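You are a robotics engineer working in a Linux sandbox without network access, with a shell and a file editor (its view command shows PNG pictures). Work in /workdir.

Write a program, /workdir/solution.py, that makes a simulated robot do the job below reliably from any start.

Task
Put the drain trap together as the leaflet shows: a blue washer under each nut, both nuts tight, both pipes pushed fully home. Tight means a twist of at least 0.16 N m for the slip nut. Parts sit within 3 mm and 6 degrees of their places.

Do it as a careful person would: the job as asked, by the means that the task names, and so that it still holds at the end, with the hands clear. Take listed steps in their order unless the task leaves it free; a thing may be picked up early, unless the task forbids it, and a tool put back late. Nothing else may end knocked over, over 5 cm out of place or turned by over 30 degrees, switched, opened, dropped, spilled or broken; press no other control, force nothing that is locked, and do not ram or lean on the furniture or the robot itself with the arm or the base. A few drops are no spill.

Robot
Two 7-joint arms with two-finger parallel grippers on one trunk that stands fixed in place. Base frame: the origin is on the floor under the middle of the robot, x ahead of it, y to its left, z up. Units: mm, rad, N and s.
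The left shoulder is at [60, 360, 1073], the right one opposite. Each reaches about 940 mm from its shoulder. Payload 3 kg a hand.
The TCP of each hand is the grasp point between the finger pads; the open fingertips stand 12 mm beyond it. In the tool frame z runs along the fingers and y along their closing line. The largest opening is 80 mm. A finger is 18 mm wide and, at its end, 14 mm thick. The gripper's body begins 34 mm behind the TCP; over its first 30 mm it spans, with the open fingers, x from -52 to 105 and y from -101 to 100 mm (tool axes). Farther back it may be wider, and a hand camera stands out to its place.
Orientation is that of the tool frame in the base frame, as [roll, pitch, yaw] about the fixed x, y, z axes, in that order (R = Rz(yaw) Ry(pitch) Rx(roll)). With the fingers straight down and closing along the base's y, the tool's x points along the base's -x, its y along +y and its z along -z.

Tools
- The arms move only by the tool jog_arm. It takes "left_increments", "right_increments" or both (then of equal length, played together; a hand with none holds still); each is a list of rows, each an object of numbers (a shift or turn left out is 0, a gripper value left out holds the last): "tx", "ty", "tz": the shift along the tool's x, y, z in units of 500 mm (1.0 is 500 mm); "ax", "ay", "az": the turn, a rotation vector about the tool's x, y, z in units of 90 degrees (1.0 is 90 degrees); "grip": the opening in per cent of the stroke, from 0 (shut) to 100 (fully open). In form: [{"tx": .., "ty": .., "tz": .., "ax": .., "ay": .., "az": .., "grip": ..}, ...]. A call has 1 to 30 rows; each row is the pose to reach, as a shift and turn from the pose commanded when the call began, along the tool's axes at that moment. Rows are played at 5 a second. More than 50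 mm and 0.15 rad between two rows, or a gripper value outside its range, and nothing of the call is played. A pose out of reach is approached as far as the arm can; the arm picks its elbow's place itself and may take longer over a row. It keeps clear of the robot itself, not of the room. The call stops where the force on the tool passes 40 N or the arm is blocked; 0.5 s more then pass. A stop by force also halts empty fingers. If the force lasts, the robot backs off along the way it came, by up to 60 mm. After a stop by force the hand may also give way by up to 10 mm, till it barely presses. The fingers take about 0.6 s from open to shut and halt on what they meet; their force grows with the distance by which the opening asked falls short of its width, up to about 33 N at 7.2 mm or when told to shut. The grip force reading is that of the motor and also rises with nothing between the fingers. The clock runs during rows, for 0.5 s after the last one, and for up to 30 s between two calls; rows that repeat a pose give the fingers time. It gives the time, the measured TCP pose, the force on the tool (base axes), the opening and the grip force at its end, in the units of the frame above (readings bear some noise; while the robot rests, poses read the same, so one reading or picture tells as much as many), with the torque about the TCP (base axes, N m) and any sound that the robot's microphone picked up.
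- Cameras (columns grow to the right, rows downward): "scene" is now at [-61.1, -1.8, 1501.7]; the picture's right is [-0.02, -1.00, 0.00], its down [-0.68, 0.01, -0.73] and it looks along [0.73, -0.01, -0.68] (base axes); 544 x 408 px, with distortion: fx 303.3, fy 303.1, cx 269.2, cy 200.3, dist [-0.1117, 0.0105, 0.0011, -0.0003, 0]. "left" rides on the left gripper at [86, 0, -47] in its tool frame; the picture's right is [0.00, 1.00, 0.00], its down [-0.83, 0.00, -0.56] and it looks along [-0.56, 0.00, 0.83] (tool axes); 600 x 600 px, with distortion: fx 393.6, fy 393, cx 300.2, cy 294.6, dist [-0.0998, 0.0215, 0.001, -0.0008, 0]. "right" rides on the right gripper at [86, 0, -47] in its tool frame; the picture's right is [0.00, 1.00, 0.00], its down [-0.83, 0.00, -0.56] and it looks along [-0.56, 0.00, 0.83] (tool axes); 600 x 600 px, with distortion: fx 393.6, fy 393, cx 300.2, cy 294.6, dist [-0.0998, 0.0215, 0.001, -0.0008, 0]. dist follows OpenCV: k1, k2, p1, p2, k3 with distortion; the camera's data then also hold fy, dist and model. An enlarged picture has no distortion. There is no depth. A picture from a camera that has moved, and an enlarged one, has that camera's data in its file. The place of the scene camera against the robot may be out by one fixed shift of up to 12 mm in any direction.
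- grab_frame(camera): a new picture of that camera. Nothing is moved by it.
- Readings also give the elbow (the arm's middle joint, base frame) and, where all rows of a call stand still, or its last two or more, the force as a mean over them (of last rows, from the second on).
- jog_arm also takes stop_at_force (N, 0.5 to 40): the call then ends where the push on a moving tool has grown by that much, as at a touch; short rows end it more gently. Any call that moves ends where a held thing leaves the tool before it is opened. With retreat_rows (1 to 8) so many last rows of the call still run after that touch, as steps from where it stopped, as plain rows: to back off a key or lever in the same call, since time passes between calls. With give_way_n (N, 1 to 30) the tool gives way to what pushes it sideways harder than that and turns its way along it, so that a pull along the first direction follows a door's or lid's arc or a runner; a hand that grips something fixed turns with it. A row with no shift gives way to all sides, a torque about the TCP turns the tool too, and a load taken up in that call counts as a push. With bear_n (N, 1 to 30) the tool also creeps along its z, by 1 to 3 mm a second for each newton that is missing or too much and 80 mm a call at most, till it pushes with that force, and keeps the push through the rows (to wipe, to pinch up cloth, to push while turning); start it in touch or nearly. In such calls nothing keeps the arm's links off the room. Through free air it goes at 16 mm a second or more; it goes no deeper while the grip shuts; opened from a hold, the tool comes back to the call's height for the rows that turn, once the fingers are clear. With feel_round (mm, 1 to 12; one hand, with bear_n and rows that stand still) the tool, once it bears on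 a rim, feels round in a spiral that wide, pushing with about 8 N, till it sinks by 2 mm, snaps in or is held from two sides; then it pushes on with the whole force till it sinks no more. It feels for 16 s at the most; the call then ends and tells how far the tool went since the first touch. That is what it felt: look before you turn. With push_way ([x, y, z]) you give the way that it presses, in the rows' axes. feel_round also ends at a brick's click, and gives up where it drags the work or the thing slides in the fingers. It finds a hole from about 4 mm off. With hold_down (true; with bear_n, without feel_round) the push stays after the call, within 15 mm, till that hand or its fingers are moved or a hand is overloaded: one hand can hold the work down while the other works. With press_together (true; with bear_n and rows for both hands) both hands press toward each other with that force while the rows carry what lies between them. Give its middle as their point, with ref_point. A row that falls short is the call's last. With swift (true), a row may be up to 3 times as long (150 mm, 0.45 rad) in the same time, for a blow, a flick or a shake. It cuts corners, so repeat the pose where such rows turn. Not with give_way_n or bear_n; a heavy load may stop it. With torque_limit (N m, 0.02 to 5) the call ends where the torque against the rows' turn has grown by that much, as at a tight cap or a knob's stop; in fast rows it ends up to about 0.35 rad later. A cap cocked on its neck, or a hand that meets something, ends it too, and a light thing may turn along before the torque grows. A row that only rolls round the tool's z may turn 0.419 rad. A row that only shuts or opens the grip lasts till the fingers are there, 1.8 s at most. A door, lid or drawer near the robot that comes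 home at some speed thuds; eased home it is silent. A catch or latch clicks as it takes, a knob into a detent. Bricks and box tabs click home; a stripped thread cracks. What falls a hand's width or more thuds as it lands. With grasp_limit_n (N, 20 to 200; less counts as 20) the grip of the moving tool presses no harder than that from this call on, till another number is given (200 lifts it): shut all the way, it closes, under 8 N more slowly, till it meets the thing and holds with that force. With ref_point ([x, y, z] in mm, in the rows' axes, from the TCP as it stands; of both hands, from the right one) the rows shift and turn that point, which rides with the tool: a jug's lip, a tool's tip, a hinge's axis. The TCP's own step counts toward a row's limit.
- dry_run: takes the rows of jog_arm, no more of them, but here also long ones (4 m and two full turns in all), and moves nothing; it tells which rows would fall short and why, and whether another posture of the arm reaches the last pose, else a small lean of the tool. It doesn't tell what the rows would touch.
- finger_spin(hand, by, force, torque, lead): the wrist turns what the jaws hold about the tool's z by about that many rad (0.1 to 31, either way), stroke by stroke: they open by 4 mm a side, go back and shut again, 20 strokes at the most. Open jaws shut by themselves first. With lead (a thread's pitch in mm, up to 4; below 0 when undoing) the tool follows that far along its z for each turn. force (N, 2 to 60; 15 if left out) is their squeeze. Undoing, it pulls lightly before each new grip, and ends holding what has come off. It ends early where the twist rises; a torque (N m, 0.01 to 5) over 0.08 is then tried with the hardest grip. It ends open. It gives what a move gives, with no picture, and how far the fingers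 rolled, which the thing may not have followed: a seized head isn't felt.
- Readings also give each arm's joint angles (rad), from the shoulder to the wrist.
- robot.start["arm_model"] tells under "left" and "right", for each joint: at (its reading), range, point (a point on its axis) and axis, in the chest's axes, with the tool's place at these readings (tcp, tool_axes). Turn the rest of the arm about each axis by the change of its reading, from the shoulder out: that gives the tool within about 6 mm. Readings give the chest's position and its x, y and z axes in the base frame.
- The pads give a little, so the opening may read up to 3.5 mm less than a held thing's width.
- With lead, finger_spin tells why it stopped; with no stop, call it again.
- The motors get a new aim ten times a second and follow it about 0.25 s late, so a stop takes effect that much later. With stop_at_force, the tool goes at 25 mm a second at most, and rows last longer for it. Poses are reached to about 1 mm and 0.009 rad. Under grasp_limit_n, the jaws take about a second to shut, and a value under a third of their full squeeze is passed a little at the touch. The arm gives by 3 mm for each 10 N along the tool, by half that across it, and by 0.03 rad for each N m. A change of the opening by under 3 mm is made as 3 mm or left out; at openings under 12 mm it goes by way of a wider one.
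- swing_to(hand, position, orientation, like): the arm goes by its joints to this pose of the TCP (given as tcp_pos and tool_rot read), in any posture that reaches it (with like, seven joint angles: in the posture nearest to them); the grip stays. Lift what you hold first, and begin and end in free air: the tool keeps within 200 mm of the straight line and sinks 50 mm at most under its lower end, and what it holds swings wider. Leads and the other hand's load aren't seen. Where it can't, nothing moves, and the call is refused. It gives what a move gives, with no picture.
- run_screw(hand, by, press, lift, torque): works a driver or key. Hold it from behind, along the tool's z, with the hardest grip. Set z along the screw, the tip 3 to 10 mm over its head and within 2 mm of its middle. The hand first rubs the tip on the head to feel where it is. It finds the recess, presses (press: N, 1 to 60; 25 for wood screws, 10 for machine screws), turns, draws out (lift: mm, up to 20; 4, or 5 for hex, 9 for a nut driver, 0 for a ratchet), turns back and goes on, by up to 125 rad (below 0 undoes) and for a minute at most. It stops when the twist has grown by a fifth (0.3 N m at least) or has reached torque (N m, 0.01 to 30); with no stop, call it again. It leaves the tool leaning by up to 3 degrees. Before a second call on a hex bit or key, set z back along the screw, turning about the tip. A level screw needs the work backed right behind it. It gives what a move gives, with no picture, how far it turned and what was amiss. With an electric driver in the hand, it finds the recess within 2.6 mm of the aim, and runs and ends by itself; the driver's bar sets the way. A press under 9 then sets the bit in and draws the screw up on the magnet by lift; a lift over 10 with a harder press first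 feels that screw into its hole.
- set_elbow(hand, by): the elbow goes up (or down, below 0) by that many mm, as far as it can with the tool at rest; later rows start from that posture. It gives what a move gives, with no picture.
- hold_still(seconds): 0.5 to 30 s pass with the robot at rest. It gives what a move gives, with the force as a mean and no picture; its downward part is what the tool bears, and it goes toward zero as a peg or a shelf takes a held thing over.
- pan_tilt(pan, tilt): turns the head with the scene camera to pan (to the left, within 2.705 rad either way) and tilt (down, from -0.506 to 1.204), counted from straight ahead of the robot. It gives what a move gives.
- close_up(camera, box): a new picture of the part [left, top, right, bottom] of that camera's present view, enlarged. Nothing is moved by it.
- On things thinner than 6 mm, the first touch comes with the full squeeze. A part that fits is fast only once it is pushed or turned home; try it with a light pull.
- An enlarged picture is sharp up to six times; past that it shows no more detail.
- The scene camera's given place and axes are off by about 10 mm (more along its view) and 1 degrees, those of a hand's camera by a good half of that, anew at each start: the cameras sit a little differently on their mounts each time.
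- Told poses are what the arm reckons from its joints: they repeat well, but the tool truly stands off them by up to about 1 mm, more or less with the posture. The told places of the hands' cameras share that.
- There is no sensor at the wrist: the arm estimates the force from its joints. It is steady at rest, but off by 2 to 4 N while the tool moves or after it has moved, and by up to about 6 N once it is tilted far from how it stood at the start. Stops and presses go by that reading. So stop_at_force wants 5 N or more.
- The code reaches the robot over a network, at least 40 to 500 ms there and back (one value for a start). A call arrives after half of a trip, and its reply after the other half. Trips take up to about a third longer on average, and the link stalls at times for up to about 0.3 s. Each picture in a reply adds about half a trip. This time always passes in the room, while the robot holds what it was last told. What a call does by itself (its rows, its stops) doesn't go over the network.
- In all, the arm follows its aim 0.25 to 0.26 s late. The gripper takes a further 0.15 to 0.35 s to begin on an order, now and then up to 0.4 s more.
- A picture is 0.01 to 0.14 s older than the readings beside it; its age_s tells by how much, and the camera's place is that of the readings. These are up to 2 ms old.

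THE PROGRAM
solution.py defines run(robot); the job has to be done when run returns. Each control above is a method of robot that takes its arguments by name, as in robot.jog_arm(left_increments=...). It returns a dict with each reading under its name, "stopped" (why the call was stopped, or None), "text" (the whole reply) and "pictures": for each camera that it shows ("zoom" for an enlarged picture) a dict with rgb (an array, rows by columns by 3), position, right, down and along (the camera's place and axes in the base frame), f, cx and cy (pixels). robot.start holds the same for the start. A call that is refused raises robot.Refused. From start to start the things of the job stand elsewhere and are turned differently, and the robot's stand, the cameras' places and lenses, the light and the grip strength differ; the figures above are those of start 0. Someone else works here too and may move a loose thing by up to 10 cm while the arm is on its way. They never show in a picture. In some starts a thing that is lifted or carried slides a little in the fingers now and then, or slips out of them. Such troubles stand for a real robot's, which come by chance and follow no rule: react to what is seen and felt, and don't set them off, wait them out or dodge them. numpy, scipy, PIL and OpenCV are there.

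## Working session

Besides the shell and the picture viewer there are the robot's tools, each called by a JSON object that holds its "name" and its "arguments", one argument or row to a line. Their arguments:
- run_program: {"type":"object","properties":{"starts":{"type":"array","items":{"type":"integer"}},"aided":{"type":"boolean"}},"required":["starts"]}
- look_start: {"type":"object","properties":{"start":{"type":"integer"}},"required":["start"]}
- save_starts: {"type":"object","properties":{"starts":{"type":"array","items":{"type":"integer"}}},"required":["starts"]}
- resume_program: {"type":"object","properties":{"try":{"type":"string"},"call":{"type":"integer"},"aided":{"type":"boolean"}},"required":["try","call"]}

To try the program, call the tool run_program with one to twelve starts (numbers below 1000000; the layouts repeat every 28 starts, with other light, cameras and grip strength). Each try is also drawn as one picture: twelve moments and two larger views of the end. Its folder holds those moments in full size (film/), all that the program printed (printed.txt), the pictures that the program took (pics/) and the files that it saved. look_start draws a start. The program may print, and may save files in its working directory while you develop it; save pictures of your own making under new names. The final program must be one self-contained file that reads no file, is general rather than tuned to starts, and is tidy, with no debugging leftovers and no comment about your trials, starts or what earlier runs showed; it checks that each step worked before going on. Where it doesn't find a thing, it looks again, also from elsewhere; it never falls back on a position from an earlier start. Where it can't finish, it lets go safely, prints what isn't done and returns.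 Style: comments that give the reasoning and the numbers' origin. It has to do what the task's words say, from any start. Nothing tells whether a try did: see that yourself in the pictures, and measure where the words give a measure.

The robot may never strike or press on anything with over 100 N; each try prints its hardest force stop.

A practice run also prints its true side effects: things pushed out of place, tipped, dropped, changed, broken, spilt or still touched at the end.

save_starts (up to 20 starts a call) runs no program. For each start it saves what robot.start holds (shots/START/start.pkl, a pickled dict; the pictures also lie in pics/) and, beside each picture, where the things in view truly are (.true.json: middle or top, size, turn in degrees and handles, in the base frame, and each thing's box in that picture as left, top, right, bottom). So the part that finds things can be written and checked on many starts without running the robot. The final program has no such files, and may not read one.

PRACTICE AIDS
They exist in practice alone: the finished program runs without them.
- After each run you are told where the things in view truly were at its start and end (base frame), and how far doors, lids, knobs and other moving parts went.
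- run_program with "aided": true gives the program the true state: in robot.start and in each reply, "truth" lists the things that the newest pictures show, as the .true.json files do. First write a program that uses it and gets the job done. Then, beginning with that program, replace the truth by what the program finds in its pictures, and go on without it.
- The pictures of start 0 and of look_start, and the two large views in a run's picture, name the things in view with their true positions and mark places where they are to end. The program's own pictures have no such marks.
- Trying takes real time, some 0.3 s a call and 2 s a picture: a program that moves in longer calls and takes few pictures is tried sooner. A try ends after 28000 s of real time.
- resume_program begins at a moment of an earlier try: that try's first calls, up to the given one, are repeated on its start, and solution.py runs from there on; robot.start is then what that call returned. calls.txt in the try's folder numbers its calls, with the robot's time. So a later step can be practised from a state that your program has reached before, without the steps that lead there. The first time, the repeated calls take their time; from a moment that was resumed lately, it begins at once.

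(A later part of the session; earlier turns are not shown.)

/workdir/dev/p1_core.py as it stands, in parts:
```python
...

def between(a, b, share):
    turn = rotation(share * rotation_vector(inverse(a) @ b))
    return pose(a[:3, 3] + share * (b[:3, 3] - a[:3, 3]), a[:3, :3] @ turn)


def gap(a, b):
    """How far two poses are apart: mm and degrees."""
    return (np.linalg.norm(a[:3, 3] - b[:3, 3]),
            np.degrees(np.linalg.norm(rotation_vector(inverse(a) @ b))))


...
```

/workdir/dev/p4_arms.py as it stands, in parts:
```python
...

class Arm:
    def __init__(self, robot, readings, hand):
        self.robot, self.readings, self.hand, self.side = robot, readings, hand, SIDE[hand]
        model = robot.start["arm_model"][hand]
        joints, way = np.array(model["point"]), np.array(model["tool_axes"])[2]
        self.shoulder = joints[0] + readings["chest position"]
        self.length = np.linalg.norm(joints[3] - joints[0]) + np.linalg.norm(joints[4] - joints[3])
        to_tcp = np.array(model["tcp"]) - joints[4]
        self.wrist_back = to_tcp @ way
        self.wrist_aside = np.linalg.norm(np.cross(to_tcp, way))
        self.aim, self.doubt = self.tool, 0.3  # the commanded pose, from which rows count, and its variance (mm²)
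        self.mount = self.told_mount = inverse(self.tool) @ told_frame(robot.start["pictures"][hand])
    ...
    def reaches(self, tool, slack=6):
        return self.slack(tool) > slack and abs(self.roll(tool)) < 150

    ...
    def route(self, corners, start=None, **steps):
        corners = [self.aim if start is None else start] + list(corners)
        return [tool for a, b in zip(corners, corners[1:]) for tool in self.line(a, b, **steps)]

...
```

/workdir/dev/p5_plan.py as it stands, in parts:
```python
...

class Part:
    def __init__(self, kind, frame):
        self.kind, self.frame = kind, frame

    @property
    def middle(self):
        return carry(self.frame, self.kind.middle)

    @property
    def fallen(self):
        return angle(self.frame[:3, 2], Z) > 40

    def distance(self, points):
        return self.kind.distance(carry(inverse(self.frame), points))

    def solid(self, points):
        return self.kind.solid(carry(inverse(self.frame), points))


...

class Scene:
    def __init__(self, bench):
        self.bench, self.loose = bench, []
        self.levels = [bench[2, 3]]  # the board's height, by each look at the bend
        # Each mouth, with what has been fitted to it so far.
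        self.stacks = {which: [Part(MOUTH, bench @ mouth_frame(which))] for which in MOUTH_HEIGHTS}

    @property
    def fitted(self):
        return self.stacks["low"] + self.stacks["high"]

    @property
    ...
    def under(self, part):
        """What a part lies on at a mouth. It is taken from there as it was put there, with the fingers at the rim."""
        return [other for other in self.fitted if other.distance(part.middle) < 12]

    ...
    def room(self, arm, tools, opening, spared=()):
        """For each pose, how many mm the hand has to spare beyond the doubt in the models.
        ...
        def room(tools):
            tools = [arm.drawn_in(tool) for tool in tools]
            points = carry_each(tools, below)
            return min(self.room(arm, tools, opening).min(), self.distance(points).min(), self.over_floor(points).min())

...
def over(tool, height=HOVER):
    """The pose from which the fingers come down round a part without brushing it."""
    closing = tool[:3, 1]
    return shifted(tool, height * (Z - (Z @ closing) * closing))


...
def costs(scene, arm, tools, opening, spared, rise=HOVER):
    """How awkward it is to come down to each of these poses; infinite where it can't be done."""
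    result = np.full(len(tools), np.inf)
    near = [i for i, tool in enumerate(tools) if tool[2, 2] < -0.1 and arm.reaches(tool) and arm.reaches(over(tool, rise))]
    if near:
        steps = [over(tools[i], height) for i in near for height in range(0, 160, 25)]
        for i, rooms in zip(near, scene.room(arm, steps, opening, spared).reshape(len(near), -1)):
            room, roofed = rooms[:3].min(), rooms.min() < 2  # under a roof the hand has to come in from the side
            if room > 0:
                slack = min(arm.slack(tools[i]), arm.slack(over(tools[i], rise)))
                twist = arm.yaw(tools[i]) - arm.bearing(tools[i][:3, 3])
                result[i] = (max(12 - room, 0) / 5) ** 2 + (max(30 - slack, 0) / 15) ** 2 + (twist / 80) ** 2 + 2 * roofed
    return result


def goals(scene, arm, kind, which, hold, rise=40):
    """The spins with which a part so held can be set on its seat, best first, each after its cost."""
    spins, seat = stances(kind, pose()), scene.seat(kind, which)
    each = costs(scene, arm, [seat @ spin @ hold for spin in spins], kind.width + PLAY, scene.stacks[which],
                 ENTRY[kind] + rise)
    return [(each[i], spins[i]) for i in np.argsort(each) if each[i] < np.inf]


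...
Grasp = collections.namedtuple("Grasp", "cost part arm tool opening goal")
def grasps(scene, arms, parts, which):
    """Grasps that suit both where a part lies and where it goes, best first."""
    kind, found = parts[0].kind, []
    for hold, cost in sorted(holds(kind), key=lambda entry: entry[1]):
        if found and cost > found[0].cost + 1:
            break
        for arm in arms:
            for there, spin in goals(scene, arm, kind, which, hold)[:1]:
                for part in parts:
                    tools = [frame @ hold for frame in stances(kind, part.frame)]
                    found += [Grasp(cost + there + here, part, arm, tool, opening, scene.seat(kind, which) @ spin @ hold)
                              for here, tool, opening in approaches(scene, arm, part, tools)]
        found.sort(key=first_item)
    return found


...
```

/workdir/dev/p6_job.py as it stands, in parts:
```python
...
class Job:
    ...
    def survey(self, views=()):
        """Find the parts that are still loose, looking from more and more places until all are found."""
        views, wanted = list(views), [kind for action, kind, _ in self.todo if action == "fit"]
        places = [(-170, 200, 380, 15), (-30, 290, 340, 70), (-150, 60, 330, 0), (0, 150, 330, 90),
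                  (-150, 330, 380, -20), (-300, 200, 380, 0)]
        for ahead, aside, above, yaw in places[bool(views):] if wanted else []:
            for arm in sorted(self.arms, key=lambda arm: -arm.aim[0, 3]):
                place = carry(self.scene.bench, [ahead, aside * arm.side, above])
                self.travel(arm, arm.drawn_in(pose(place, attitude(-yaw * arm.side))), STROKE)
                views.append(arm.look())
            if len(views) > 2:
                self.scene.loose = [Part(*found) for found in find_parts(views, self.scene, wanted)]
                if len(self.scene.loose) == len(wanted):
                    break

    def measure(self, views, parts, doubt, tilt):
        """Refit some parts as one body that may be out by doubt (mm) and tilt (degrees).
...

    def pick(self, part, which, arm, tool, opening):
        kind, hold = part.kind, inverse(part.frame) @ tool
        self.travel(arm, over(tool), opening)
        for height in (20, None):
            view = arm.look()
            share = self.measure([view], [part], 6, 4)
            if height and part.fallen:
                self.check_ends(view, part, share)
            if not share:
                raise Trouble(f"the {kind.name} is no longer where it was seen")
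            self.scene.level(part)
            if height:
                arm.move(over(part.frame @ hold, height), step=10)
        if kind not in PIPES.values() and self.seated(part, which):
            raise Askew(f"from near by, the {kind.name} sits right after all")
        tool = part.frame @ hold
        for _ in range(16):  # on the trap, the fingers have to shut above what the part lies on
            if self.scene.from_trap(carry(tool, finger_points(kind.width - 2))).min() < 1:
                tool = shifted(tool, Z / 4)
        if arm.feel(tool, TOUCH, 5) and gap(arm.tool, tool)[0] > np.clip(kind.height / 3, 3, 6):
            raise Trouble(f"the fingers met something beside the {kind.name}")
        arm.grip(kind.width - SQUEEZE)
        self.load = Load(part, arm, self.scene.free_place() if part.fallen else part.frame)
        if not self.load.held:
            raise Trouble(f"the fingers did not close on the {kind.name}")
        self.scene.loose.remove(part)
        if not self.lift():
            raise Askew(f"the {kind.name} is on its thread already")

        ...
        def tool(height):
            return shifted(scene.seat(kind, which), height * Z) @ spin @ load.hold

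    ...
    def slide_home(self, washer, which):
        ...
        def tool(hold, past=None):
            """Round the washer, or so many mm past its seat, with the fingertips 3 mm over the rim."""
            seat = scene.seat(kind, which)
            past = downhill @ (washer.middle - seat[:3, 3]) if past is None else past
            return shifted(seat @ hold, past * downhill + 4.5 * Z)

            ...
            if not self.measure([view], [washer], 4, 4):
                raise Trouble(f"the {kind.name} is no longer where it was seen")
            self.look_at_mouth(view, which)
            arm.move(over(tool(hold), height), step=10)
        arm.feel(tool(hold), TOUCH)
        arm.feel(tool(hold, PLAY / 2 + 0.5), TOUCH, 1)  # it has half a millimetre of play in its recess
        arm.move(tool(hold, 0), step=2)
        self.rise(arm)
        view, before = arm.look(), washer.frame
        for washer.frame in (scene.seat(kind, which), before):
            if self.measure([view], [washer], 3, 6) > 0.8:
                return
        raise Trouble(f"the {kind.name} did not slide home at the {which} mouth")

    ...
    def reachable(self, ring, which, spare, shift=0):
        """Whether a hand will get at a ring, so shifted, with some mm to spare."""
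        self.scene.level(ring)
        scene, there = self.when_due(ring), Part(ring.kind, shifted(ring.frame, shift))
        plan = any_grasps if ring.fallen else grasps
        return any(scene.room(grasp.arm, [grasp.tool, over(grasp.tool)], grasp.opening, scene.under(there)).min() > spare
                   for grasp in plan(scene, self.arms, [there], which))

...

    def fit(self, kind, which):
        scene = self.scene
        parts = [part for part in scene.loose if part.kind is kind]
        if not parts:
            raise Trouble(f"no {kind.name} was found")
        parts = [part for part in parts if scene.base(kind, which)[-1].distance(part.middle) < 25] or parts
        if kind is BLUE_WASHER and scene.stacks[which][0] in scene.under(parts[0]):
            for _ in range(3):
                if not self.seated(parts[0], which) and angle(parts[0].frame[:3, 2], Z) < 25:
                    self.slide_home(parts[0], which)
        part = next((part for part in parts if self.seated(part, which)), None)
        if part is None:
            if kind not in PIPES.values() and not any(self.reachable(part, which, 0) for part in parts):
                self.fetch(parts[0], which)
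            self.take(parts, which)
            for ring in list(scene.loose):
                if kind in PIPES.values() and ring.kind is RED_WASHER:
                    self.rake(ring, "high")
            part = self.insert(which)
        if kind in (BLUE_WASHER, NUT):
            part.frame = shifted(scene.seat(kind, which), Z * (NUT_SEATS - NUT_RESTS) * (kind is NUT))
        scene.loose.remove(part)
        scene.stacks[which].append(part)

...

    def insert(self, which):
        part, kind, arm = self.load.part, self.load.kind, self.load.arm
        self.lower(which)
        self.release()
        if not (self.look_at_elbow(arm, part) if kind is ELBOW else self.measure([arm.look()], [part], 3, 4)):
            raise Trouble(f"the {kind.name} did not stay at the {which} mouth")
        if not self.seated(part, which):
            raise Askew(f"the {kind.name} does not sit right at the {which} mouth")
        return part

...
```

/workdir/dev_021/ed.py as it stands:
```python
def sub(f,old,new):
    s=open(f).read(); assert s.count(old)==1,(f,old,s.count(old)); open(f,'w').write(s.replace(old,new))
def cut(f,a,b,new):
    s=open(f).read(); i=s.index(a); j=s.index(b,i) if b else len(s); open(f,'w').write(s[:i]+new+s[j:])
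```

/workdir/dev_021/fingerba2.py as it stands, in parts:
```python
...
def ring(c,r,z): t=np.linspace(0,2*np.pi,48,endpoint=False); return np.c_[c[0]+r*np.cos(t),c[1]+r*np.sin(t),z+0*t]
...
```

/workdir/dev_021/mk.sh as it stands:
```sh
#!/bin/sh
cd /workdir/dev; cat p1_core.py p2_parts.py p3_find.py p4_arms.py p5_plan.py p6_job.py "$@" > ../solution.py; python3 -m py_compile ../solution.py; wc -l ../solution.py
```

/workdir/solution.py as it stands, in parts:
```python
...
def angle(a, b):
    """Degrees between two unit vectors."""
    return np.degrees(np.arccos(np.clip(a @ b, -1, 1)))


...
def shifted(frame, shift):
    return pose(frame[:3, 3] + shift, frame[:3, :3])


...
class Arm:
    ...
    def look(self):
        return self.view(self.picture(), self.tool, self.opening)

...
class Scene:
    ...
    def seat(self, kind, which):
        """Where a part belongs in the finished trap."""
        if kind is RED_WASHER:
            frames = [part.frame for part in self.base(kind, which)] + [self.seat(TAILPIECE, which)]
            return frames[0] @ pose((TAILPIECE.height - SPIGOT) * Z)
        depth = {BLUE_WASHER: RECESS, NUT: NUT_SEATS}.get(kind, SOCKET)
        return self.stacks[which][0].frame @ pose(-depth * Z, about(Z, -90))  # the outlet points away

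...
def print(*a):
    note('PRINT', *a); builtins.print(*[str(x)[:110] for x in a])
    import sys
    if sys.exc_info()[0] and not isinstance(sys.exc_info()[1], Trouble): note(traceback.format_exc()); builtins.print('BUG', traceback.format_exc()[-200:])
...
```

{"name": "run_program", "arguments": {
  "starts": [31,32,38,41,43,46,50,54],
  "aided": true
}}

```text
start 31: the program ran to its end; ended at 284 s after 123 calls; force stops 0; side effects: none; picture: runs/031_start31/film.png
truly, at the start (base frame, mm): slip washer middle [668.0, 125.0, 770.0], turned -90.0 degrees; slip washer middle [668.0, -95.0, 770.0], turned -90.0 degrees; flanged tailpiece middle [829.0, 264.0, 812.0], turned -7.0 degrees; outlet elbow middle [813.0, -185.0, 815.0], turned -90.0 degrees; flange washer middle [600.0, 47.0, 764.0], turned -31.0 degrees; slip nut middle [678.0, 225.0, 768.0], turned -90.0 degrees; slip nut middle [701.0, -187.0, 768.0], turned -77.0 degrees; trap bend middle [793.0, 15.0, 832.0], turned -90.0 degrees; trap board middle [743.0, 15.0, 789.0], turned -90.0 degrees
truly, at the end (base frame, mm): slip washer middle [793.0, -30.0, 877.0], turned -104.0 degrees; slip washer middle [793.0, 59.0, 907.0], turned -79.0 degrees; flanged tailpiece middle [829.0, 264.0, 812.0], turned -7.0 degrees; outlet elbow middle [813.0, -185.0, 815.0], turned -90.0 degrees; flange washer middle [600.0, 47.0, 764.0], turned -30.0 degrees; slip nut middle [678.0, 225.0, 768.0], turned -90.0 degrees; slip nut middle [793.0, -30.0, 882.0], turned -52.0 degrees
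(fall)
(fall)
The trap is together.

start 32: the program ran to its end; ended at 338 s after 143 calls; force stops 0; side effects: none; picture: runs/031_start32/film.png
truly, at the start (base frame, mm): slip washer middle [668.0, 225.0, 770.0], turned -90.0 degrees; slip washer middle [668.0, 5.0, 770.0], turned -90.0 degrees; flanged tailpiece middle [779.0, 346.0, 812.0], turned 169.0 degrees; outlet elbow middle [813.0, -85.0, 815.0], turned -90.0 degrees; flange washer middle [602.0, 62.0, 764.0], turned 162.0 degrees; slip nut middle [631.0, 297.0, 768.0], turned 105.0 degrees; slip nut middle [735.0, -14.0, 768.0], turned -89.0 degrees; trap bend middle [793.0, 115.0, 832.0], turned -90.0 degrees
truly, at the end (base frame, mm): slip washer middle [793.0, 160.0, 907.0], turned -98.0 degrees; slip washer middle [793.0, 70.0, 877.0], turned -101.0 degrees; flanged tailpiece middle [779.0, 346.0, 812.0], turned 170.0 degrees; outlet elbow middle [813.0, -85.0, 815.0], turned -90.0 degrees; flange washer middle [602.0, 62.0, 764.0], turned 162.0 degrees; slip nut middle [680.0, 234.0, 774.0], turned 117.0 degrees; slip nut middle [793.0, 70.0, 882.0], turned -149.0 degrees
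(fall)
(fall)
the left hand did not get through: stopped in row 9 (left hand): the held thing left the tool; the commanded p
The trap is together.

start 38: the program ran to its end; ended at 263 s after 123 calls; force stops 0; side effects: none; picture: runs/031_start38/film.png
truly, at the start (base frame, mm): slip washer middle [668.0, 125.0, 770.0], turned -90.0 degrees; slip washer middle [668.0, -95.0, 770.0], turned -90.0 degrees; flanged tailpiece middle [796.0, 343.0, 761.0], turned 169.0 degrees; outlet elbow middle [813.0, -185.0, 815.0], turned -90.0 degrees; flange washer middle [602.0, -186.0, 764.0], turned -23.0 degrees; slip nut middle [584.0, 130.0, 764.0], turned -87.0 degrees; slip nut middle [678.0, -195.0, 768.0], turned -90.0 degrees; trap bend middle [793.0, 15.0, 832.0], turned -90.0 degrees; trap board middle [743.0, 15.0, 789.0], turned -90.0 degrees
truly, at the end (base frame, mm): slip washer middle [794.0, 60.0, 907.0], turned -84.0 degrees; slip washer middle [793.0, -31.0, 877.0], turned -95.0 degrees; flanged tailpiece middle [796.0, 343.0, 761.0], turned 169.0 degrees; outlet elbow middle [813.0, -185.0, 815.0], turned -90.0 degrees; flange washer middle [602.0, -186.0, 764.0], turned -23.0 degrees; slip nut middle [583.0, 130.0, 764.0], turned -87.0 degrees; slip nut middle [793.0, -30.0, 882.0], turned -61.0 degrees
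(fall)
(fall)
The trap is together.

start 41: the program ran to its end; ended at 272 s after 122 calls; force stops 0; side effects: none; picture: runs/031_start41/film.png
truly, at the start (base frame, mm): slip washer middle [668.0, 175.0, 770.0], turned -90.0 degrees; slip washer middle [668.0, -45.0, 770.0], turned -90.0 degrees; flanged tailpiece middle [715.0, 314.0, 812.0], turned -139.0 degrees; outlet elbow middle [813.0, -135.0, 815.0], turned -90.0 degrees; flange washer middle [697.0, 83.0, 764.0], turned 76.0 degrees; slip nut middle [599.0, 187.0, 768.0], turned -96.0 degrees; slip nut middle [739.0, -159.0, 768.0], turned 151.0 degrees
truly, at the end (base frame, mm): slip washer middle [792.0, 20.0, 877.0], turned -119.0 degrees; slip washer middle [792.0, 110.0, 907.0], turned -75.0 degrees; flanged tailpiece middle [715.0, 314.0, 812.0], turned -139.0 degrees; outlet elbow middle [813.0, -135.0, 815.0], turned -90.0 degrees; flange washer middle [697.0, 83.0, 764.0], turned 76.0 degrees; slip nut middle [793.0, 20.0, 882.0], turned -131.0 degrees; slip nut middle [739.0, -159.0, 768.0], turned 151.0 degrees
(fall)
(fall)
The trap is together.

start 43: the program ran to its end; ended at 257 s after 122 calls; force stops 0; side effects: none; picture: runs/031_start43/film.png
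truly, at the start (base frame, mm): slip washer middle [668.0, 125.0, 770.0], turned -90.0 degrees; slip washer middle [668.0, -95.0, 770.0], turned -90.0 degrees; flanged tailpiece middle [766.0, 303.0, 794.0], turned -79.0 degrees; outlet elbow middle [813.0, -185.0, 815.0], turned -90.0 degrees; flange washer middle [621.0, -14.0, 764.0], turned 72.0 degrees; slip nut middle [654.0, 210.0, 768.0], turned 27.0 degrees; slip nut middle [712.0, -198.0, 768.0], turned 167.0 degrees; trap bend middle [793.0, 15.0, 832.0], turned -90.0 degrees; trap board middle [743.0, 15.0, 789.0], turned -90.0 degrees
truly, at the end (base frame, mm): slip washer middle [793.0, 60.0, 907.0], turned -85.0 degrees; slip washer middle [794.0, -30.0, 877.0], turned -94.0 degrees; flanged tailpiece middle [766.0, 303.0, 794.0], turned -79.0 degrees; outlet elbow middle [813.0, -185.0, 815.0], turned -90.0 degrees; flange washer middle [621.0, -14.0, 764.0], turned 72.0 degrees; slip nut middle [654.0, 210.0, 768.0], turned 27.0 degrees; slip nut middle [793.0, -30.0, 882.0], turned -168.0 degrees
(fall)
(fall)
The trap is together.

start 46: the program ran to its end; ended at 255 s after 121 calls; force stops 0; side effects: none; picture: runs/031_start46/film.png
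truly, at the start (base frame, mm): slip washer middle [668.0, 175.0, 770.0], turned -90.0 degrees; slip washer middle [668.0, -45.0, 770.0], turned -90.0 degrees; flanged tailpiece middle [753.0, 178.0, 812.0], turned 91.0 degrees; outlet elbow middle [813.0, -135.0, 815.0], turned -90.0 degrees; flange washer middle [600.0, 101.0, 764.0], turned 121.0 degrees; slip nut middle [632.0, 268.0, 768.0], turned -119.0 degrees; slip nut middle [723.0, -122.0, 768.0], turned -116.0 degrees
truly, at the end (base frame, mm): slip washer middle [793.0, 19.0, 877.0], turned -121.0 degrees; slip washer middle [794.0, 109.0, 907.0], turned -81.0 degrees; flanged tailpiece middle [753.0, 178.0, 812.0], turned 91.0 degrees; outlet elbow middle [813.0, -135.0, 815.0], turned -90.0 degrees; flange washer middle [600.0, 101.0, 764.0], turned 121.0 degrees; slip nut middle [793.0, 20.0, 882.0], turned -160.0 degrees; slip nut middle [723.0, -122.0, 768.0], turned -116.0 degrees
(fall)
(fall)
The trap is together.

start 50: the program ran to its end; ended at 277 s after 110 calls; force stops 0; side effects: none; picture: runs/031_start50/film.png
truly, at the start (base frame, mm): slip washer middle [668.0, 25.0, 770.0], turned -90.0 degrees; slip washer middle [668.0, -195.0, 770.0], turned -90.0 degrees; flanged tailpiece middle [768.0, 83.0, 812.0], turned 79.0 degrees; outlet elbow middle [813.0, -285.0, 815.0], turned -90.0 degrees; flange washer middle [579.0, -109.0, 754.0], turned -54.0 degrees; slip nut middle [602.0, 129.0, 768.0], turned 165.0 degrees; slip nut middle [741.0, -222.0, 768.0], turned 12.0 degrees; trap bend middle [793.0, -85.0, 832.0], turned -90.0 degrees; trap board middle [743.0, -85.0, 789.0], turned -90.0 degrees
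truly, at the end (base frame, mm): slip washer middle [793.0, -130.0, 877.0], turned -93.0 degrees; slip washer middle [792.0, -40.0, 907.0], turned -84.0 degrees; flanged tailpiece middle [768.0, 83.0, 812.0], turned 79.0 degrees; outlet elbow middle [813.0, -285.0, 815.0], turned -90.0 degrees; flange washer middle [579.0, -109.0, 754.0], turned -53.0 degrees; slip nut middle [793.0, -130.0, 882.0], turned 165.0 degrees; slip nut middle [741.0, -222.0, 768.0], turned 12.0 degrees
(fall)
(fall)
The trap is together.

start 54: the program ran to its end; ended at 325 s after 136 calls; force stops 0; side effects: none; picture: runs/031_start54/film.png
truly, at the start (base frame, mm): slip washer middle [668.0, 125.0, 770.0], turned -90.0 degrees; slip washer middle [668.0, -95.0, 770.0], turned -90.0 degrees; flanged tailpiece middle [734.0, 133.0, 812.0], turned 25.0 degrees; outlet elbow middle [813.0, -185.0, 815.0], turned -90.0 degrees; flange washer middle [613.0, -28.0, 764.0], turned -10.0 degrees; slip nut middle [583.0, 91.0, 764.0], turned 153.0 degrees; slip nut middle [678.0, -195.0, 768.0], turned -90.0 degrees
truly, at the end (base frame, mm): slip washer middle [792.0, 60.0, 907.0], turned -72.0 degrees; slip washer middle [793.0, -31.0, 877.0], turned -94.0 degrees; flanged tailpiece middle [734.0, 133.0, 812.0], turned 25.0 degrees; outlet elbow middle [813.0, -185.0, 815.0], turned -90.0 degrees; flange washer middle [613.0, -28.0, 764.0], turned -10.0 degrees; slip nut middle [583.0, 91.0, 764.0], turned 153.0 degrees; slip nut middle [793.0, -30.0, 882.0], turned -60.0 degrees
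(fall)
(fall)
the slip nut is no longer where it was seen
The trap is together.
```

```bash
cd /workdir/dev; for r in ../runs/031_start*; do awk '/^SEAT/{s=$NF} /slide_home.*feel/{n++; if(n%2==0){match($0,/F \[[^]]*\]/); printf "[tilt %s %s %s] ", s, substr($0,RSTART,RLENGTH), ($0~/STOP/?"STOP":"")}} END{print ""}' $r/log.txt; grep -c "pick/grip" $r/log.txt; done
```

```text
[tilt 12.3 F [0.2, -0.8, 0.3] ] [tilt 16.4 F [0.5, 0.0, 0.4] ] 
3
[tilt 5.2 F [-1.7, -0.3, 0.7] ] [tilt 9.7 F [0.1, 2.2, -0.3] ] 
4
[tilt 13.0 F [1.1, 1.7, 0.7] ] [tilt 12.3 F [-0.3, -3.1, -0.2] ] 
3
[tilt 9.5 F [2.8, -0.5, 1.8] ] [tilt 10.8 F [-1.1, -0.7, 1.2] ] 
3
[tilt 6.4 F [-1.5, -0.5, -0.3] ] [tilt 9.6 F [-1.4, -0.5, -0.2] ] 
3
[tilt 10.8 F [-0.1, 1.3, -0.9] ] [tilt 9.2 F [-1.0, -0.2, -0.7] ] 
3
[tilt 9.9 F [0.4, 0.2, 1.3] ] 
3
[tilt 15.1 F [1.7, 0.1, -1.8] ] [tilt 6.5 F [1.7, 1.0, -0.1] ] 
3
```

```bash
cd /workdir/dev; cat > /tmp/e.py <<'EOF'
exec(open('ed.py').read())
cut('p1_core.py','def between(','def gap(','')
sub('p6_job.py','''        view, before = arm.look(), washer.frame
        for washer.frame in (scene.seat(kind, which), before):
            if self.measure([view], [washer], 3, 6) > 0.8:
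                return
''','''        view = arm.look()
        for frame in (scene.seat(kind, which), washer.frame):
            washer.frame = frame
            if self.measure([view], [washer], 3, 6) > 0.8:  # the two poses share much of their outline
                return
''')
s=open('p1_core.py').read()
if not s.startswith('"""'):
    open('p1_core.py','w').write('''"""Put the drain trap together in the leaflet's order: blue washers, nuts, tailpiece, elbow, red washer.

The hand cameras are calibrated on the fingers that they see. The bend and the
parts are found by fitting edge models to pictures from several places. A part
is measured again before it is grasped, in the fingers, together with its mouth,
and after it is let go. When a check fails, the hands let go, the loose parts
are looked for anew, and the step is repeated.
"""

'''+s)
EOF
python3 /tmp/e.py; ./mk.sh; python3 -m pyflakes ../solution.py 2>&1 | head; awk 'length>120{print FILENAME": "FNR": "$0}' p[1-6]_*.py; python3 - <<'EOF'
import ast,re
s=open('/workdir/solution.py').read(); t=ast.parse(s); names=set()
for n in ast.walk(t):
    if isinstance(n,(ast.FunctionDef,ast.ClassDef)): names.add(n.name)
for n in t.body:
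    if isinstance(n,ast.Assign):
        for x in ast.walk(n.targets[0]):
            if isinstance(x,ast.Name): names.add(x.id)
for n in ast.walk(t):
    if isinstance(n,ast.Attribute) and isinstance(n.ctx,ast.Store): names.add(n.attr)
print([n for n in names if len(re.findall(r'\b'+n+r'\b',s))<2])
for f in ast.walk(t):
    if isinstance(f,ast.FunctionDef):
        st={x.id for x in ast.walk(f) if isinstance(x,ast.Name) and isinstance(x.ctx,ast.Store)}|{a.arg for a in f.args.args}
        ld={x.id for x in ast.walk(f) if isinstance(x,ast.Name) and isinstance(x.ctx,ast.Load)}
        if st-ld-{'_','self'}: print(f.name,st-ld-{'_','self'})
EOF
grep -n -i "start [0-9]\|trial\|earlier\|debug\|TODO[: ]" ../solution.py | grep -v "self.todo"
```

```text
1933 ../solution.py
python3.13: No module named pyflakes
p5_plan.py: 156:                 if (arm.reaches(out, 0) or not shift.any()) and room(arm.route([out, shifted(out, 180 * Z)], tool, step=20)) > 2:
p5_plan.py: 253:     near = [i for i, tool in enumerate(tools) if tool[2, 2] < -0.1 and arm.reaches(tool) and arm.reaches(over(tool, rise))]
p5_plan.py: 261:                 result[i] = (max(12 - room, 0) / 5) ** 2 + (max(30 - slack, 0) / 15) ** 2 + (twist / 80) ** 2 + 2 * roofed
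p5_plan.py: 294:                     found += [Grasp(cost + there + here, part, arm, tool, opening, scene.seat(kind, which) @ spin @ hold)
p5_plan.py: 317:         best = [Grasp(cost + (angle(tool[:3, 2], -Z) / 25) ** 2 + (10 * tool[2, 1]) ** 2, part, arm, tool, opening, None)
p6_job.py: 428:         return any(scene.room(grasp.arm, [grasp.tool, over(grasp.tool)], grasp.opening, scene.under(there)).min() > spare
[]
```

```bash
cd /workdir/dev; cat > /tmp/e.py <<'EOF'
exec(open('ed.py').read())
f='p5_plan.py'
sub(f,'''                if (arm.reaches(out, 0) or not shift.any()) and room(arm.route([out, shifted(out, 180 * Z)], tool, step=20)) > 2:
''','''                in_reach = arm.reaches(out, 0) or not shift.any()
                if in_reach and room(arm.route([out, shifted(out, 180 * Z)], tool, step=20)) > 2:
''')
sub(f,'''    near = [i for i, tool in enumerate(tools) if tool[2, 2] < -0.1 and arm.reaches(tool) and arm.reaches(over(tool, rise))]
''','''    near = [i for i, tool in enumerate(tools)
            if tool[2, 2] < -0.1 and arm.reaches(tool) and arm.reaches(over(tool, rise))]
''')
sub(f,'''    """How awkward it is to come down to each of these poses; infinite where it can't be done."""
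''','''    """How awkward it is to come down to each of these poses; infinite where it can't be done.

    A cost of 1 is a mild drawback: only 7 mm of room, or 15 mm of reach to spare, or a wrist twisted by 80 degrees.
    """
''')
sub(f,'''                result[i] = (max(12 - room, 0) / 5) ** 2 + (max(30 - slack, 0) / 15) ** 2 + (twist / 80) ** 2 + 2 * roofed
''','''                drawbacks = max(12 - room, 0) / 5, max(30 - slack, 0) / 15, twist / 80
                result[i] = np.square(drawbacks).sum() + 2 * roofed
''')
sub(f,'''            for there, spin in goals(scene, arm, kind, which, hold)[:1]:
                for part in parts:
''','''            for there, spin in goals(scene, arm, kind, which, hold)[:1]:
                goal = scene.seat(kind, which) @ spin @ hold
                for part in parts:
''')
sub(f,'opening, scene.seat(kind, which) @ spin @ hold)\n','opening, goal)\n')
sub(f,'''        best = [Grasp(cost + (angle(tool[:3, 2], -Z) / 25) ** 2 + (10 * tool[2, 1]) ** 2, part, arm, tool, opening, None)
''','''        best = [Grasp(cost + (angle(tool[:3, 2], -Z) / 25) ** 2 + (10 * tool[2, 1]) ** 2,
                      part, arm, tool, opening, None)
''')
sub(f,'''class Scene:
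''','''class Scene:
    """The board and what is on it. Its fixtures were measured in pictures, in the bench frame."""

''')
sub(f,'''class Part:
''','''class Part:
    """A part of some kind, and its pose in the base frame."""

''')
f='p6_job.py'
sub(f,'''        return any(scene.room(grasp.arm, [grasp.tool, over(grasp.tool)], grasp.opening, scene.under(there)).min() > spare
''','''        return any(scene.room(grasp.arm, [grasp.tool, over(grasp.tool)], grasp.opening, under).min() > spare
''')
sub(f,'''        plan = any_grasps if ring.fallen else grasps
''','''        plan, under = any_grasps if ring.fallen else grasps, scene.under(there)
''')
sub(f,'''    def pick(self, part, which, arm, tool, opening):
''','''    def pick(self, part, which, arm, tool, opening):
        """Come down on a part, measuring it twice on the way since someone may move it, and lift it."""
''')
sub(f,'''    def fit(self, kind, which):
''','''    def fit(self, kind, which):
        """Bring a part of this kind to its seat. One that already lies at that mouth is dealt with first."""
''')
sub(f,'''    def insert(self, which):
''','''    def insert(self, which):
        """Set the load on its mouth, let go, and see that it sits."""
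''')
sub(f,'''        places = [(-170,''','''        # Hand poses in the bench frame. The first two, mirrored for the other hand, see all round the bend.
        places = [(-170,''')
sub('p4_arms.py','''class Arm:
''','''class Arm:
    """One arm with its camera. Both arms share the latest readings."""

''')
EOF
python3 /tmp/e.py; ./mk.sh; awk 'length>120' ../solution.py; export OMP_NUM_THREADS=1; python3 tsim.py $(seq 0 13) > /tmp/a.txt 2>&1 & python3 tsim.py $(seq 14 27) > /tmp/b.txt 2>&1; wait; cat /tmp/a.txt /tmp/b.txt | grep -c .; cat /tmp/a.txt /tmp/b.txt | grep "FAIL\|HIT\|FAR\|Error"
```

```text
1951 ../solution.py
28
```

{"name": "run_program", "arguments": {
  "starts": [101,102,103,104,105,106,107,108,109,110,111,112]
}}

```text
start 101: the program ran to its end; ended at 697 s after 272 calls; force stops 0; side effects: none; picture: runs/032_start101/film.png
truly, at the start (base frame, mm): slip washer middle [668.0, 125.0, 770.0], turned -90.0 degrees; slip washer middle [668.0, -95.0, 770.0], turned -90.0 degrees; flanged tailpiece middle [794.0, 303.0, 794.0], turned 106.0 degrees; outlet elbow middle [813.0, -185.0, 815.0], turned -90.0 degrees; flange washer middle [578.0, -110.0, 754.0], turned -52.0 degrees; slip nut middle [582.0, 225.0, 763.0], turned -67.0 degrees; slip nut middle [730.0, -198.0, 768.0], turned 124.0 degrees
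truly, at the end (base frame, mm): slip washer middle [794.0, 60.0, 907.0], turned -90.0 degrees; slip washer middle [793.0, -30.0, 877.0], turned -91.0 degrees; flanged tailpiece middle [794.0, 60.0, 930.0], turned 86.0 degrees; outlet elbow middle [794.0, -70.0, 902.0], turned -90.0 degrees; flange washer middle [794.0, 60.0, 982.0], turned 106.0 degrees; slip nut middle [793.0, 60.0, 905.0], turned 169.0 degrees; slip nut middle [793.0, -30.0, 875.0], turned 144.0 degrees
the slip nut is no longer where it was seen
The trap is together.

start 102: the program ran to its end; ended at 552 s after 258 calls; force stops 0; side effects: none; picture: runs/032_start102/film.png
truly, at the start (base frame, mm): slip washer middle [668.0, 175.0, 770.0], turned -90.0 degrees; slip washer middle [668.0, -45.0, 770.0], turned -90.0 degrees; flanged tailpiece middle [753.0, 178.0, 812.0], turned 91.0 degrees; outlet elbow middle [813.0, -135.0, 815.0], turned -90.0 degrees; flange washer middle [600.0, 101.0, 764.0], turned 121.0 degrees; slip nut middle [632.0, 268.0, 768.0], turned -119.0 degrees; slip nut middle [723.0, -122.0, 768.0], turned -116.0 degrees; trap bend middle [793.0, 65.0, 832.0], turned -90.0 degrees; trap board middle [743.0, 65.0, 789.0], turned -90.0 degrees
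truly, at the end (base frame, mm): slip washer middle [793.0, 111.0, 907.0], turned -80.0 degrees; slip washer middle [793.0, 20.0, 877.0], turned -110.0 degrees; flanged tailpiece middle [794.0, 111.0, 930.0], turned 84.0 degrees; outlet elbow middle [792.0, -20.0, 902.0], turned -90.0 degrees; flange washer middle [793.0, 111.0, 982.0], turned 124.0 degrees; slip nut middle [793.0, 20.0, 875.0], turned -152.0 degrees; slip nut middle [793.0, 110.0, 905.0], turned -117.0 degrees
The trap is together.

start 103: the program ran to its end; ended at 604 s after 287 calls; force stops 0; side effects: none; picture: runs/032_start103/film.png
truly, at the start (base frame, mm): slip washer middle [668.0, 225.0, 770.0], turned -90.0 degrees; slip washer middle [668.0, 5.0, 770.0], turned -90.0 degrees; flanged tailpiece middle [819.0, 406.0, 794.0], turned 122.0 degrees; outlet elbow middle [813.0, -85.0, 815.0], turned -90.0 degrees; flange washer middle [640.0, 118.0, 764.0], turned -94.0 degrees; slip nut middle [678.0, 325.0, 768.0], turned -90.0 degrees; slip nut middle [719.0, -105.0, 768.0], turned -63.0 degrees; trap bend middle [793.0, 115.0, 832.0], turned -90.0 degrees; trap board middle [743.0, 115.0, 789.0], turned -90.0 degrees
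truly, at the end (base frame, mm): slip washer middle [794.0, 70.0, 877.0], turned -113.0 degrees; slip washer middle [793.0, 160.0, 907.0], turned -82.0 degrees; flanged tailpiece middle [794.0, 160.0, 930.0], turned 101.0 degrees; outlet elbow middle [794.0, 30.0, 902.0], turned -90.0 degrees; flange washer middle [794.0, 160.0, 982.0], turned -92.0 degrees; slip nut middle [793.0, 70.0, 875.0], turned -141.0 degrees; slip nut middle [793.0, 160.0, 905.0], turned -50.0 degrees
the high mouth does not look as it should
The trap is together.

start 104: the program ran to its end; ended at 538 s after 239 calls; force stops 0; side effects: none; picture: runs/032_start104/film.png
truly, at the start (base frame, mm): slip washer middle [668.0, 25.0, 770.0], turned -90.0 degrees; slip washer middle [668.0, -195.0, 770.0], turned -90.0 degrees; flanged tailpiece middle [722.0, 203.0, 794.0], turned -166.0 degrees; outlet elbow middle [813.0, -285.0, 815.0], turned -90.0 degrees; flange washer middle [628.0, -96.0, 764.0], turned -80.0 degrees; slip nut middle [619.0, 105.0, 768.0], turned 104.0 degrees; slip nut middle [732.0, -274.0, 768.0], turned 9.0 degrees
truly, at the end (base frame, mm): slip washer middle [794.0, -130.0, 877.0], turned -97.0 degrees; slip washer middle [793.0, -40.0, 907.0], turned -72.0 degrees; flanged tailpiece middle [793.0, -41.0, 930.0], turned 177.0 degrees; outlet elbow middle [793.0, -170.0, 902.0], turned -90.0 degrees; flange washer middle [792.0, -40.0, 982.0], turned -86.0 degrees; slip nut middle [794.0, -130.0, 875.0], turned 104.0 degrees; slip nut middle [793.0, -40.0, 905.0], turned 19.0 degrees
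The trap is together.

start 105: the program ran to its end; ended at 602 s after 279 calls; force stops 0; side effects: none; picture: runs/032_start105/film.png
truly, at the start (base frame, mm): slip washer middle [668.0, 125.0, 770.0], turned -90.0 degrees; slip washer middle [668.0, -95.0, 770.0], turned -90.0 degrees; flanged tailpiece middle [792.0, 303.0, 794.0], turned -34.0 degrees; outlet elbow middle [813.0, -185.0, 815.0], turned -90.0 degrees; flange washer middle [600.0, 221.0, 764.0], turned 73.0 degrees; slip nut middle [882.0, 103.0, 768.0], turned 98.0 degrees; slip nut middle [747.0, -159.0, 768.0], turned -5.0 degrees; trap bend middle [793.0, 15.0, 832.0], turned -90.0 degrees
truly, at the end (base frame, mm): slip washer middle [793.0, 61.0, 907.0], turned -69.0 degrees; slip washer middle [794.0, -30.0, 877.0], turned -96.0 degrees; flanged tailpiece middle [793.0, 61.0, 930.0], turned -46.0 degrees; outlet elbow middle [793.0, -71.0, 902.0], turned -90.0 degrees; flange washer middle [793.0, 61.0, 982.0], turned 66.0 degrees; slip nut middle [793.0, 60.0, 905.0], turned 71.0 degrees; slip nut middle [793.0, -30.0, 875.0], turned 20.0 degrees
The trap is together.

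start 106: the program ran to its end; ended at 762 s after 290 calls; force stops 0; side effects: none; picture: runs/032_start106/film.png
truly, at the start (base frame, mm): slip washer middle [668.0, 25.0, 770.0], turned -90.0 degrees; slip washer middle [668.0, -195.0, 770.0], turned -90.0 degrees; flanged tailpiece middle [768.0, 83.0, 812.0], turned 79.0 degrees; outlet elbow middle [813.0, -285.0, 815.0], turned -90.0 degrees; flange washer middle [579.0, -109.0, 754.0], turned -54.0 degrees; slip nut middle [602.0, 129.0, 768.0], turned 165.0 degrees; slip nut middle [741.0, -222.0, 768.0], turned 12.0 degrees
truly, at the end (base frame, mm): slip washer middle [793.0, -39.0, 907.0], turned -104.0 degrees; slip washer middle [793.0, -130.0, 877.0], turned -75.0 degrees; flanged tailpiece middle [794.0, -39.0, 930.0], turned 62.0 degrees; outlet elbow middle [793.0, -170.0, 902.0], turned -90.0 degrees; flange washer middle [793.0, -39.0, 982.0], turned 175.0 degrees; slip nut middle [793.0, -130.0, 875.0], turned 165.0 degrees; slip nut middle [793.0, -40.0, 905.0], turned 23.0 degrees
the slip nut is no longer where it was seen
the left hand fell short of its aim
The trap is together.

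start 107: the program ran to its end; ended at 668 s after 257 calls; force stops 0; side effects: none; picture: runs/032_start107/film.png
truly, at the start (base frame, mm): slip washer middle [668.0, 125.0, 770.0], turned -90.0 degrees; slip washer middle [668.0, -95.0, 770.0], turned -90.0 degrees; flanged tailpiece middle [741.0, 250.0, 812.0], turned 87.0 degrees; outlet elbow middle [813.0, -185.0, 815.0], turned -90.0 degrees; flange washer middle [707.0, 47.0, 764.0], turned 18.0 degrees; slip nut middle [583.0, 27.0, 763.0], turned 157.0 degrees; slip nut middle [749.0, -146.0, 768.0], turned 179.0 degrees; trap bend middle [793.0, 15.0, 832.0], turned -90.0 degrees
truly, at the end (base frame, mm): slip washer middle [793.0, -30.0, 877.0], turned -112.0 degrees; slip washer middle [793.0, 60.0, 907.0], turned -75.0 degrees; flanged tailpiece middle [793.0, 61.0, 930.0], turned 84.0 degrees; outlet elbow middle [793.0, -70.0, 902.0], turned -90.0 degrees; flange washer middle [793.0, 61.0, 982.0], turned 2.0 degrees; slip nut middle [793.0, -30.0, 875.0], turned 33.0 degrees; slip nut middle [793.0, 60.0, 905.0], turned -160.0 degrees
The trap is together.

start 108: the program ran to its end; ended at 589 s after 277 calls; force stops 0; side effects: none; picture: runs/032_start108/film.png
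truly, at the start (base frame, mm): slip washer middle [668.0, 225.0, 770.0], turned -90.0 degrees; slip washer middle [668.0, 5.0, 770.0], turned -90.0 degrees; flanged tailpiece middle [714.0, 415.0, 794.0], turned 99.0 degrees; outlet elbow middle [813.0, -85.0, 815.0], turned -90.0 degrees; flange washer middle [619.0, 144.0, 764.0], turned -36.0 degrees; slip nut middle [605.0, 298.0, 768.0], turned 15.0 degrees; slip nut middle [720.0, -110.0, 768.0], turned 5.0 degrees; trap bend middle [793.0, 115.0, 832.0], turned -90.0 degrees
truly, at the end (base frame, mm): slip washer middle [794.0, 70.0, 877.0], turned -115.0 degrees; slip washer middle [793.0, 160.0, 907.0], turned -67.0 degrees; flanged tailpiece middle [793.0, 160.0, 930.0], turned 75.0 degrees; outlet elbow middle [794.0, 30.0, 902.0], turned -90.0 degrees; flange washer middle [793.0, 160.0, 982.0], turned -36.0 degrees; slip nut middle [793.0, 70.0, 875.0], turned -29.0 degrees; slip nut middle [793.0, 160.0, 905.0], turned 21.0 degrees
the right hand did not get through: stopped in row 5 (right hand): the held thing left the tool; the commanded pose is now the measured one
the outlet elbow is not in the fingers
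The trap is together.

start 109: the program ran to its end; ended at 638 s after 278 calls; force stops 0; side effects: none; picture: runs/032_start109/film.png
truly, at the start (base frame, mm): slip washer middle [668.0, 125.0, 770.0], turned -90.0 degrees; slip washer middle [668.0, -95.0, 770.0], turned -90.0 degrees; flanged tailpiece middle [853.0, 239.0, 812.0], turned -35.0 degrees; outlet elbow middle [813.0, -185.0, 815.0], turned -90.0 degrees; flange washer middle [601.0, 161.0, 764.0], turned -55.0 degrees; slip nut middle [637.0, 37.0, 768.0], turned 58.0 degrees; slip nut middle [725.0, -190.0, 768.0], turned -4.0 degrees; trap bend middle [793.0, 15.0, 832.0], turned -90.0 degrees; trap board middle [743.0, 15.0, 789.0], turned -90.0 degrees
truly, at the end (base frame, mm): slip washer middle [794.0, 61.0, 907.0], turned -85.0 degrees; slip washer middle [793.0, -30.0, 877.0], turned -93.0 degrees; flanged tailpiece middle [794.0, 60.0, 930.0], turned -45.0 degrees; outlet elbow middle [793.0, -70.0, 902.0], turned -90.0 degrees; flange washer middle [794.0, 60.0, 982.0], turned -56.0 degrees; slip nut middle [793.0, -30.0, 875.0], turned 66.0 degrees; slip nut middle [793.0, 60.0, 905.0], turned 14.0 degrees
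the red washer is no longer where it was seen
The trap is together.

start 110: the program ran to its end; ended at 567 s after 257 calls; force stops 0; side effects: none; picture: runs/032_start110/film.png
truly, at the start (base frame, mm): slip washer middle [668.0, 125.0, 770.0], turned -90.0 degrees; slip washer middle [668.0, -95.0, 770.0], turned -90.0 degrees; flanged tailpiece middle [734.0, 133.0, 812.0], turned 25.0 degrees; outlet elbow middle [813.0, -185.0, 815.0], turned -90.0 degrees; flange washer middle [613.0, -28.0, 764.0], turned -10.0 degrees; slip nut middle [583.0, 91.0, 764.0], turned 153.0 degrees; slip nut middle [678.0, -195.0, 768.0], turned -90.0 degrees; trap bend middle [793.0, 15.0, 832.0], turned -90.0 degrees; trap board middle [743.0, 15.0, 789.0], turned -90.0 degrees
truly, at the end (base frame, mm): slip washer middle [794.0, 60.0, 907.0], turned -67.0 degrees; slip washer middle [793.0, -30.0, 877.0], turned -90.0 degrees; flanged tailpiece middle [794.0, 59.0, 930.0], turned 26.0 degrees; outlet elbow middle [793.0, -71.0, 902.0], turned -90.0 degrees; flange washer middle [794.0, 59.0, 982.0], turned 1.0 degrees; slip nut middle [793.0, 60.0, 905.0], turned -129.0 degrees; slip nut middle [793.0, -30.0, 875.0], turned -61.0 degrees
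The trap is together.

start 111: the program ran to its end; ended at 576 s after 260 calls; force stops 0; side effects: none; picture: runs/032_start111/film.png
truly, at the start (base frame, mm): slip washer middle [668.0, 175.0, 770.0], turned -90.0 degrees; slip washer middle [668.0, -45.0, 770.0], turned -90.0 degrees; flanged tailpiece middle [737.0, 293.0, 812.0], turned 0.0 degrees; outlet elbow middle [813.0, -135.0, 815.0], turned -90.0 degrees; flange washer middle [877.0, 25.0, 764.0], turned -15.0 degrees; slip nut middle [619.0, 285.0, 768.0], turned 78.0 degrees; slip nut middle [722.0, -122.0, 768.0], turned 81.0 degrees; trap bend middle [793.0, 65.0, 832.0], turned -90.0 degrees; trap board middle [743.0, 65.0, 789.0], turned -90.0 degrees
truly, at the end (base frame, mm): slip washer middle [793.0, 110.0, 907.0], turned -82.0 degrees; slip washer middle [793.0, 20.0, 877.0], turned -111.0 degrees; flanged tailpiece middle [793.0, 110.0, 930.0], turned -12.0 degrees; outlet elbow middle [792.0, -20.0, 902.0], turned -90.0 degrees; flange washer middle [793.0, 110.0, 982.0], turned -24.0 degrees; slip nut middle [793.0, 20.0, 875.0], turned 36.0 degrees; slip nut middle [793.0, 110.0, 905.0], turned 66.0 degrees
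The trap is together.

start 112: the program ran to its end; ended at 622 s after 290 calls; force stops 0; side effects: none; picture: runs/032_start112/film.png
truly, at the start (base frame, mm): slip washer middle [668.0, 125.0, 770.0], turned -90.0 degrees; slip washer middle [668.0, -95.0, 770.0], turned -90.0 degrees; flanged tailpiece middle [844.0, 198.0, 812.0], turned -80.0 degrees; outlet elbow middle [813.0, -185.0, 815.0], turned -90.0 degrees; flange washer middle [607.0, 224.0, 764.0], turned 95.0 degrees; slip nut middle [678.0, 225.0, 768.0], turned -90.0 degrees; slip nut middle [738.0, -182.0, 768.0], turned -122.0 degrees; trap bend middle [793.0, 15.0, 832.0], turned -90.0 degrees; trap board middle [743.0, 15.0, 789.0], turned -90.0 degrees
truly, at the end (base frame, mm): slip washer middle [793.0, 60.0, 907.0], turned -48.0 degrees; slip washer middle [793.0, -30.0, 877.0], turned -90.0 degrees; flanged tailpiece middle [792.0, 60.0, 930.0], turned -91.0 degrees; outlet elbow middle [793.0, -70.0, 902.0], turned -90.0 degrees; flange washer middle [793.0, 60.0, 982.0], turned 94.0 degrees; slip nut middle [793.0, 60.0, 905.0], turned -100.0 degrees; slip nut middle [793.0, -30.0, 875.0], turned -79.0 degrees
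the left hand did not get through: stopped in row 7 (left hand): the held thing left the tool; the commanded pose is now the measured one
the blue washer does not sit right at the high mouth
The trap is together.
```

```bash
cd /workdir; cp solution.py dev/clean_v2.py; ls runs/032_start103 runs/032_start103/pics | head -20; sed -n 100,108p runs/032_start103/calls.txt | cut -c1-250; cat runs/032_start103/printed.txt
```

```text
runs/032_start103:
calls.txt
film
film.png
pics
printed.txt
solution.py

runs/032_start103/pics:
000_left.json
000_left.png
000_right.json
000_right.png
000_scene.json
000_scene.png
003_left.json
003_left.png
004_right.json
004_right.png
008_left.json
100 217.2 s jog_arm
101 220.5 s jog_arm
102 224.2 s jog_arm
103 228.5 s jog_arm
104 231.0 s jog_arm
105 231.9 s jog_arm
106 234.6 s jog_arm
107 235.5 s jog_arm
108 236.7 s jog_arm
the high mouth does not look as it should
The trap is together.
```

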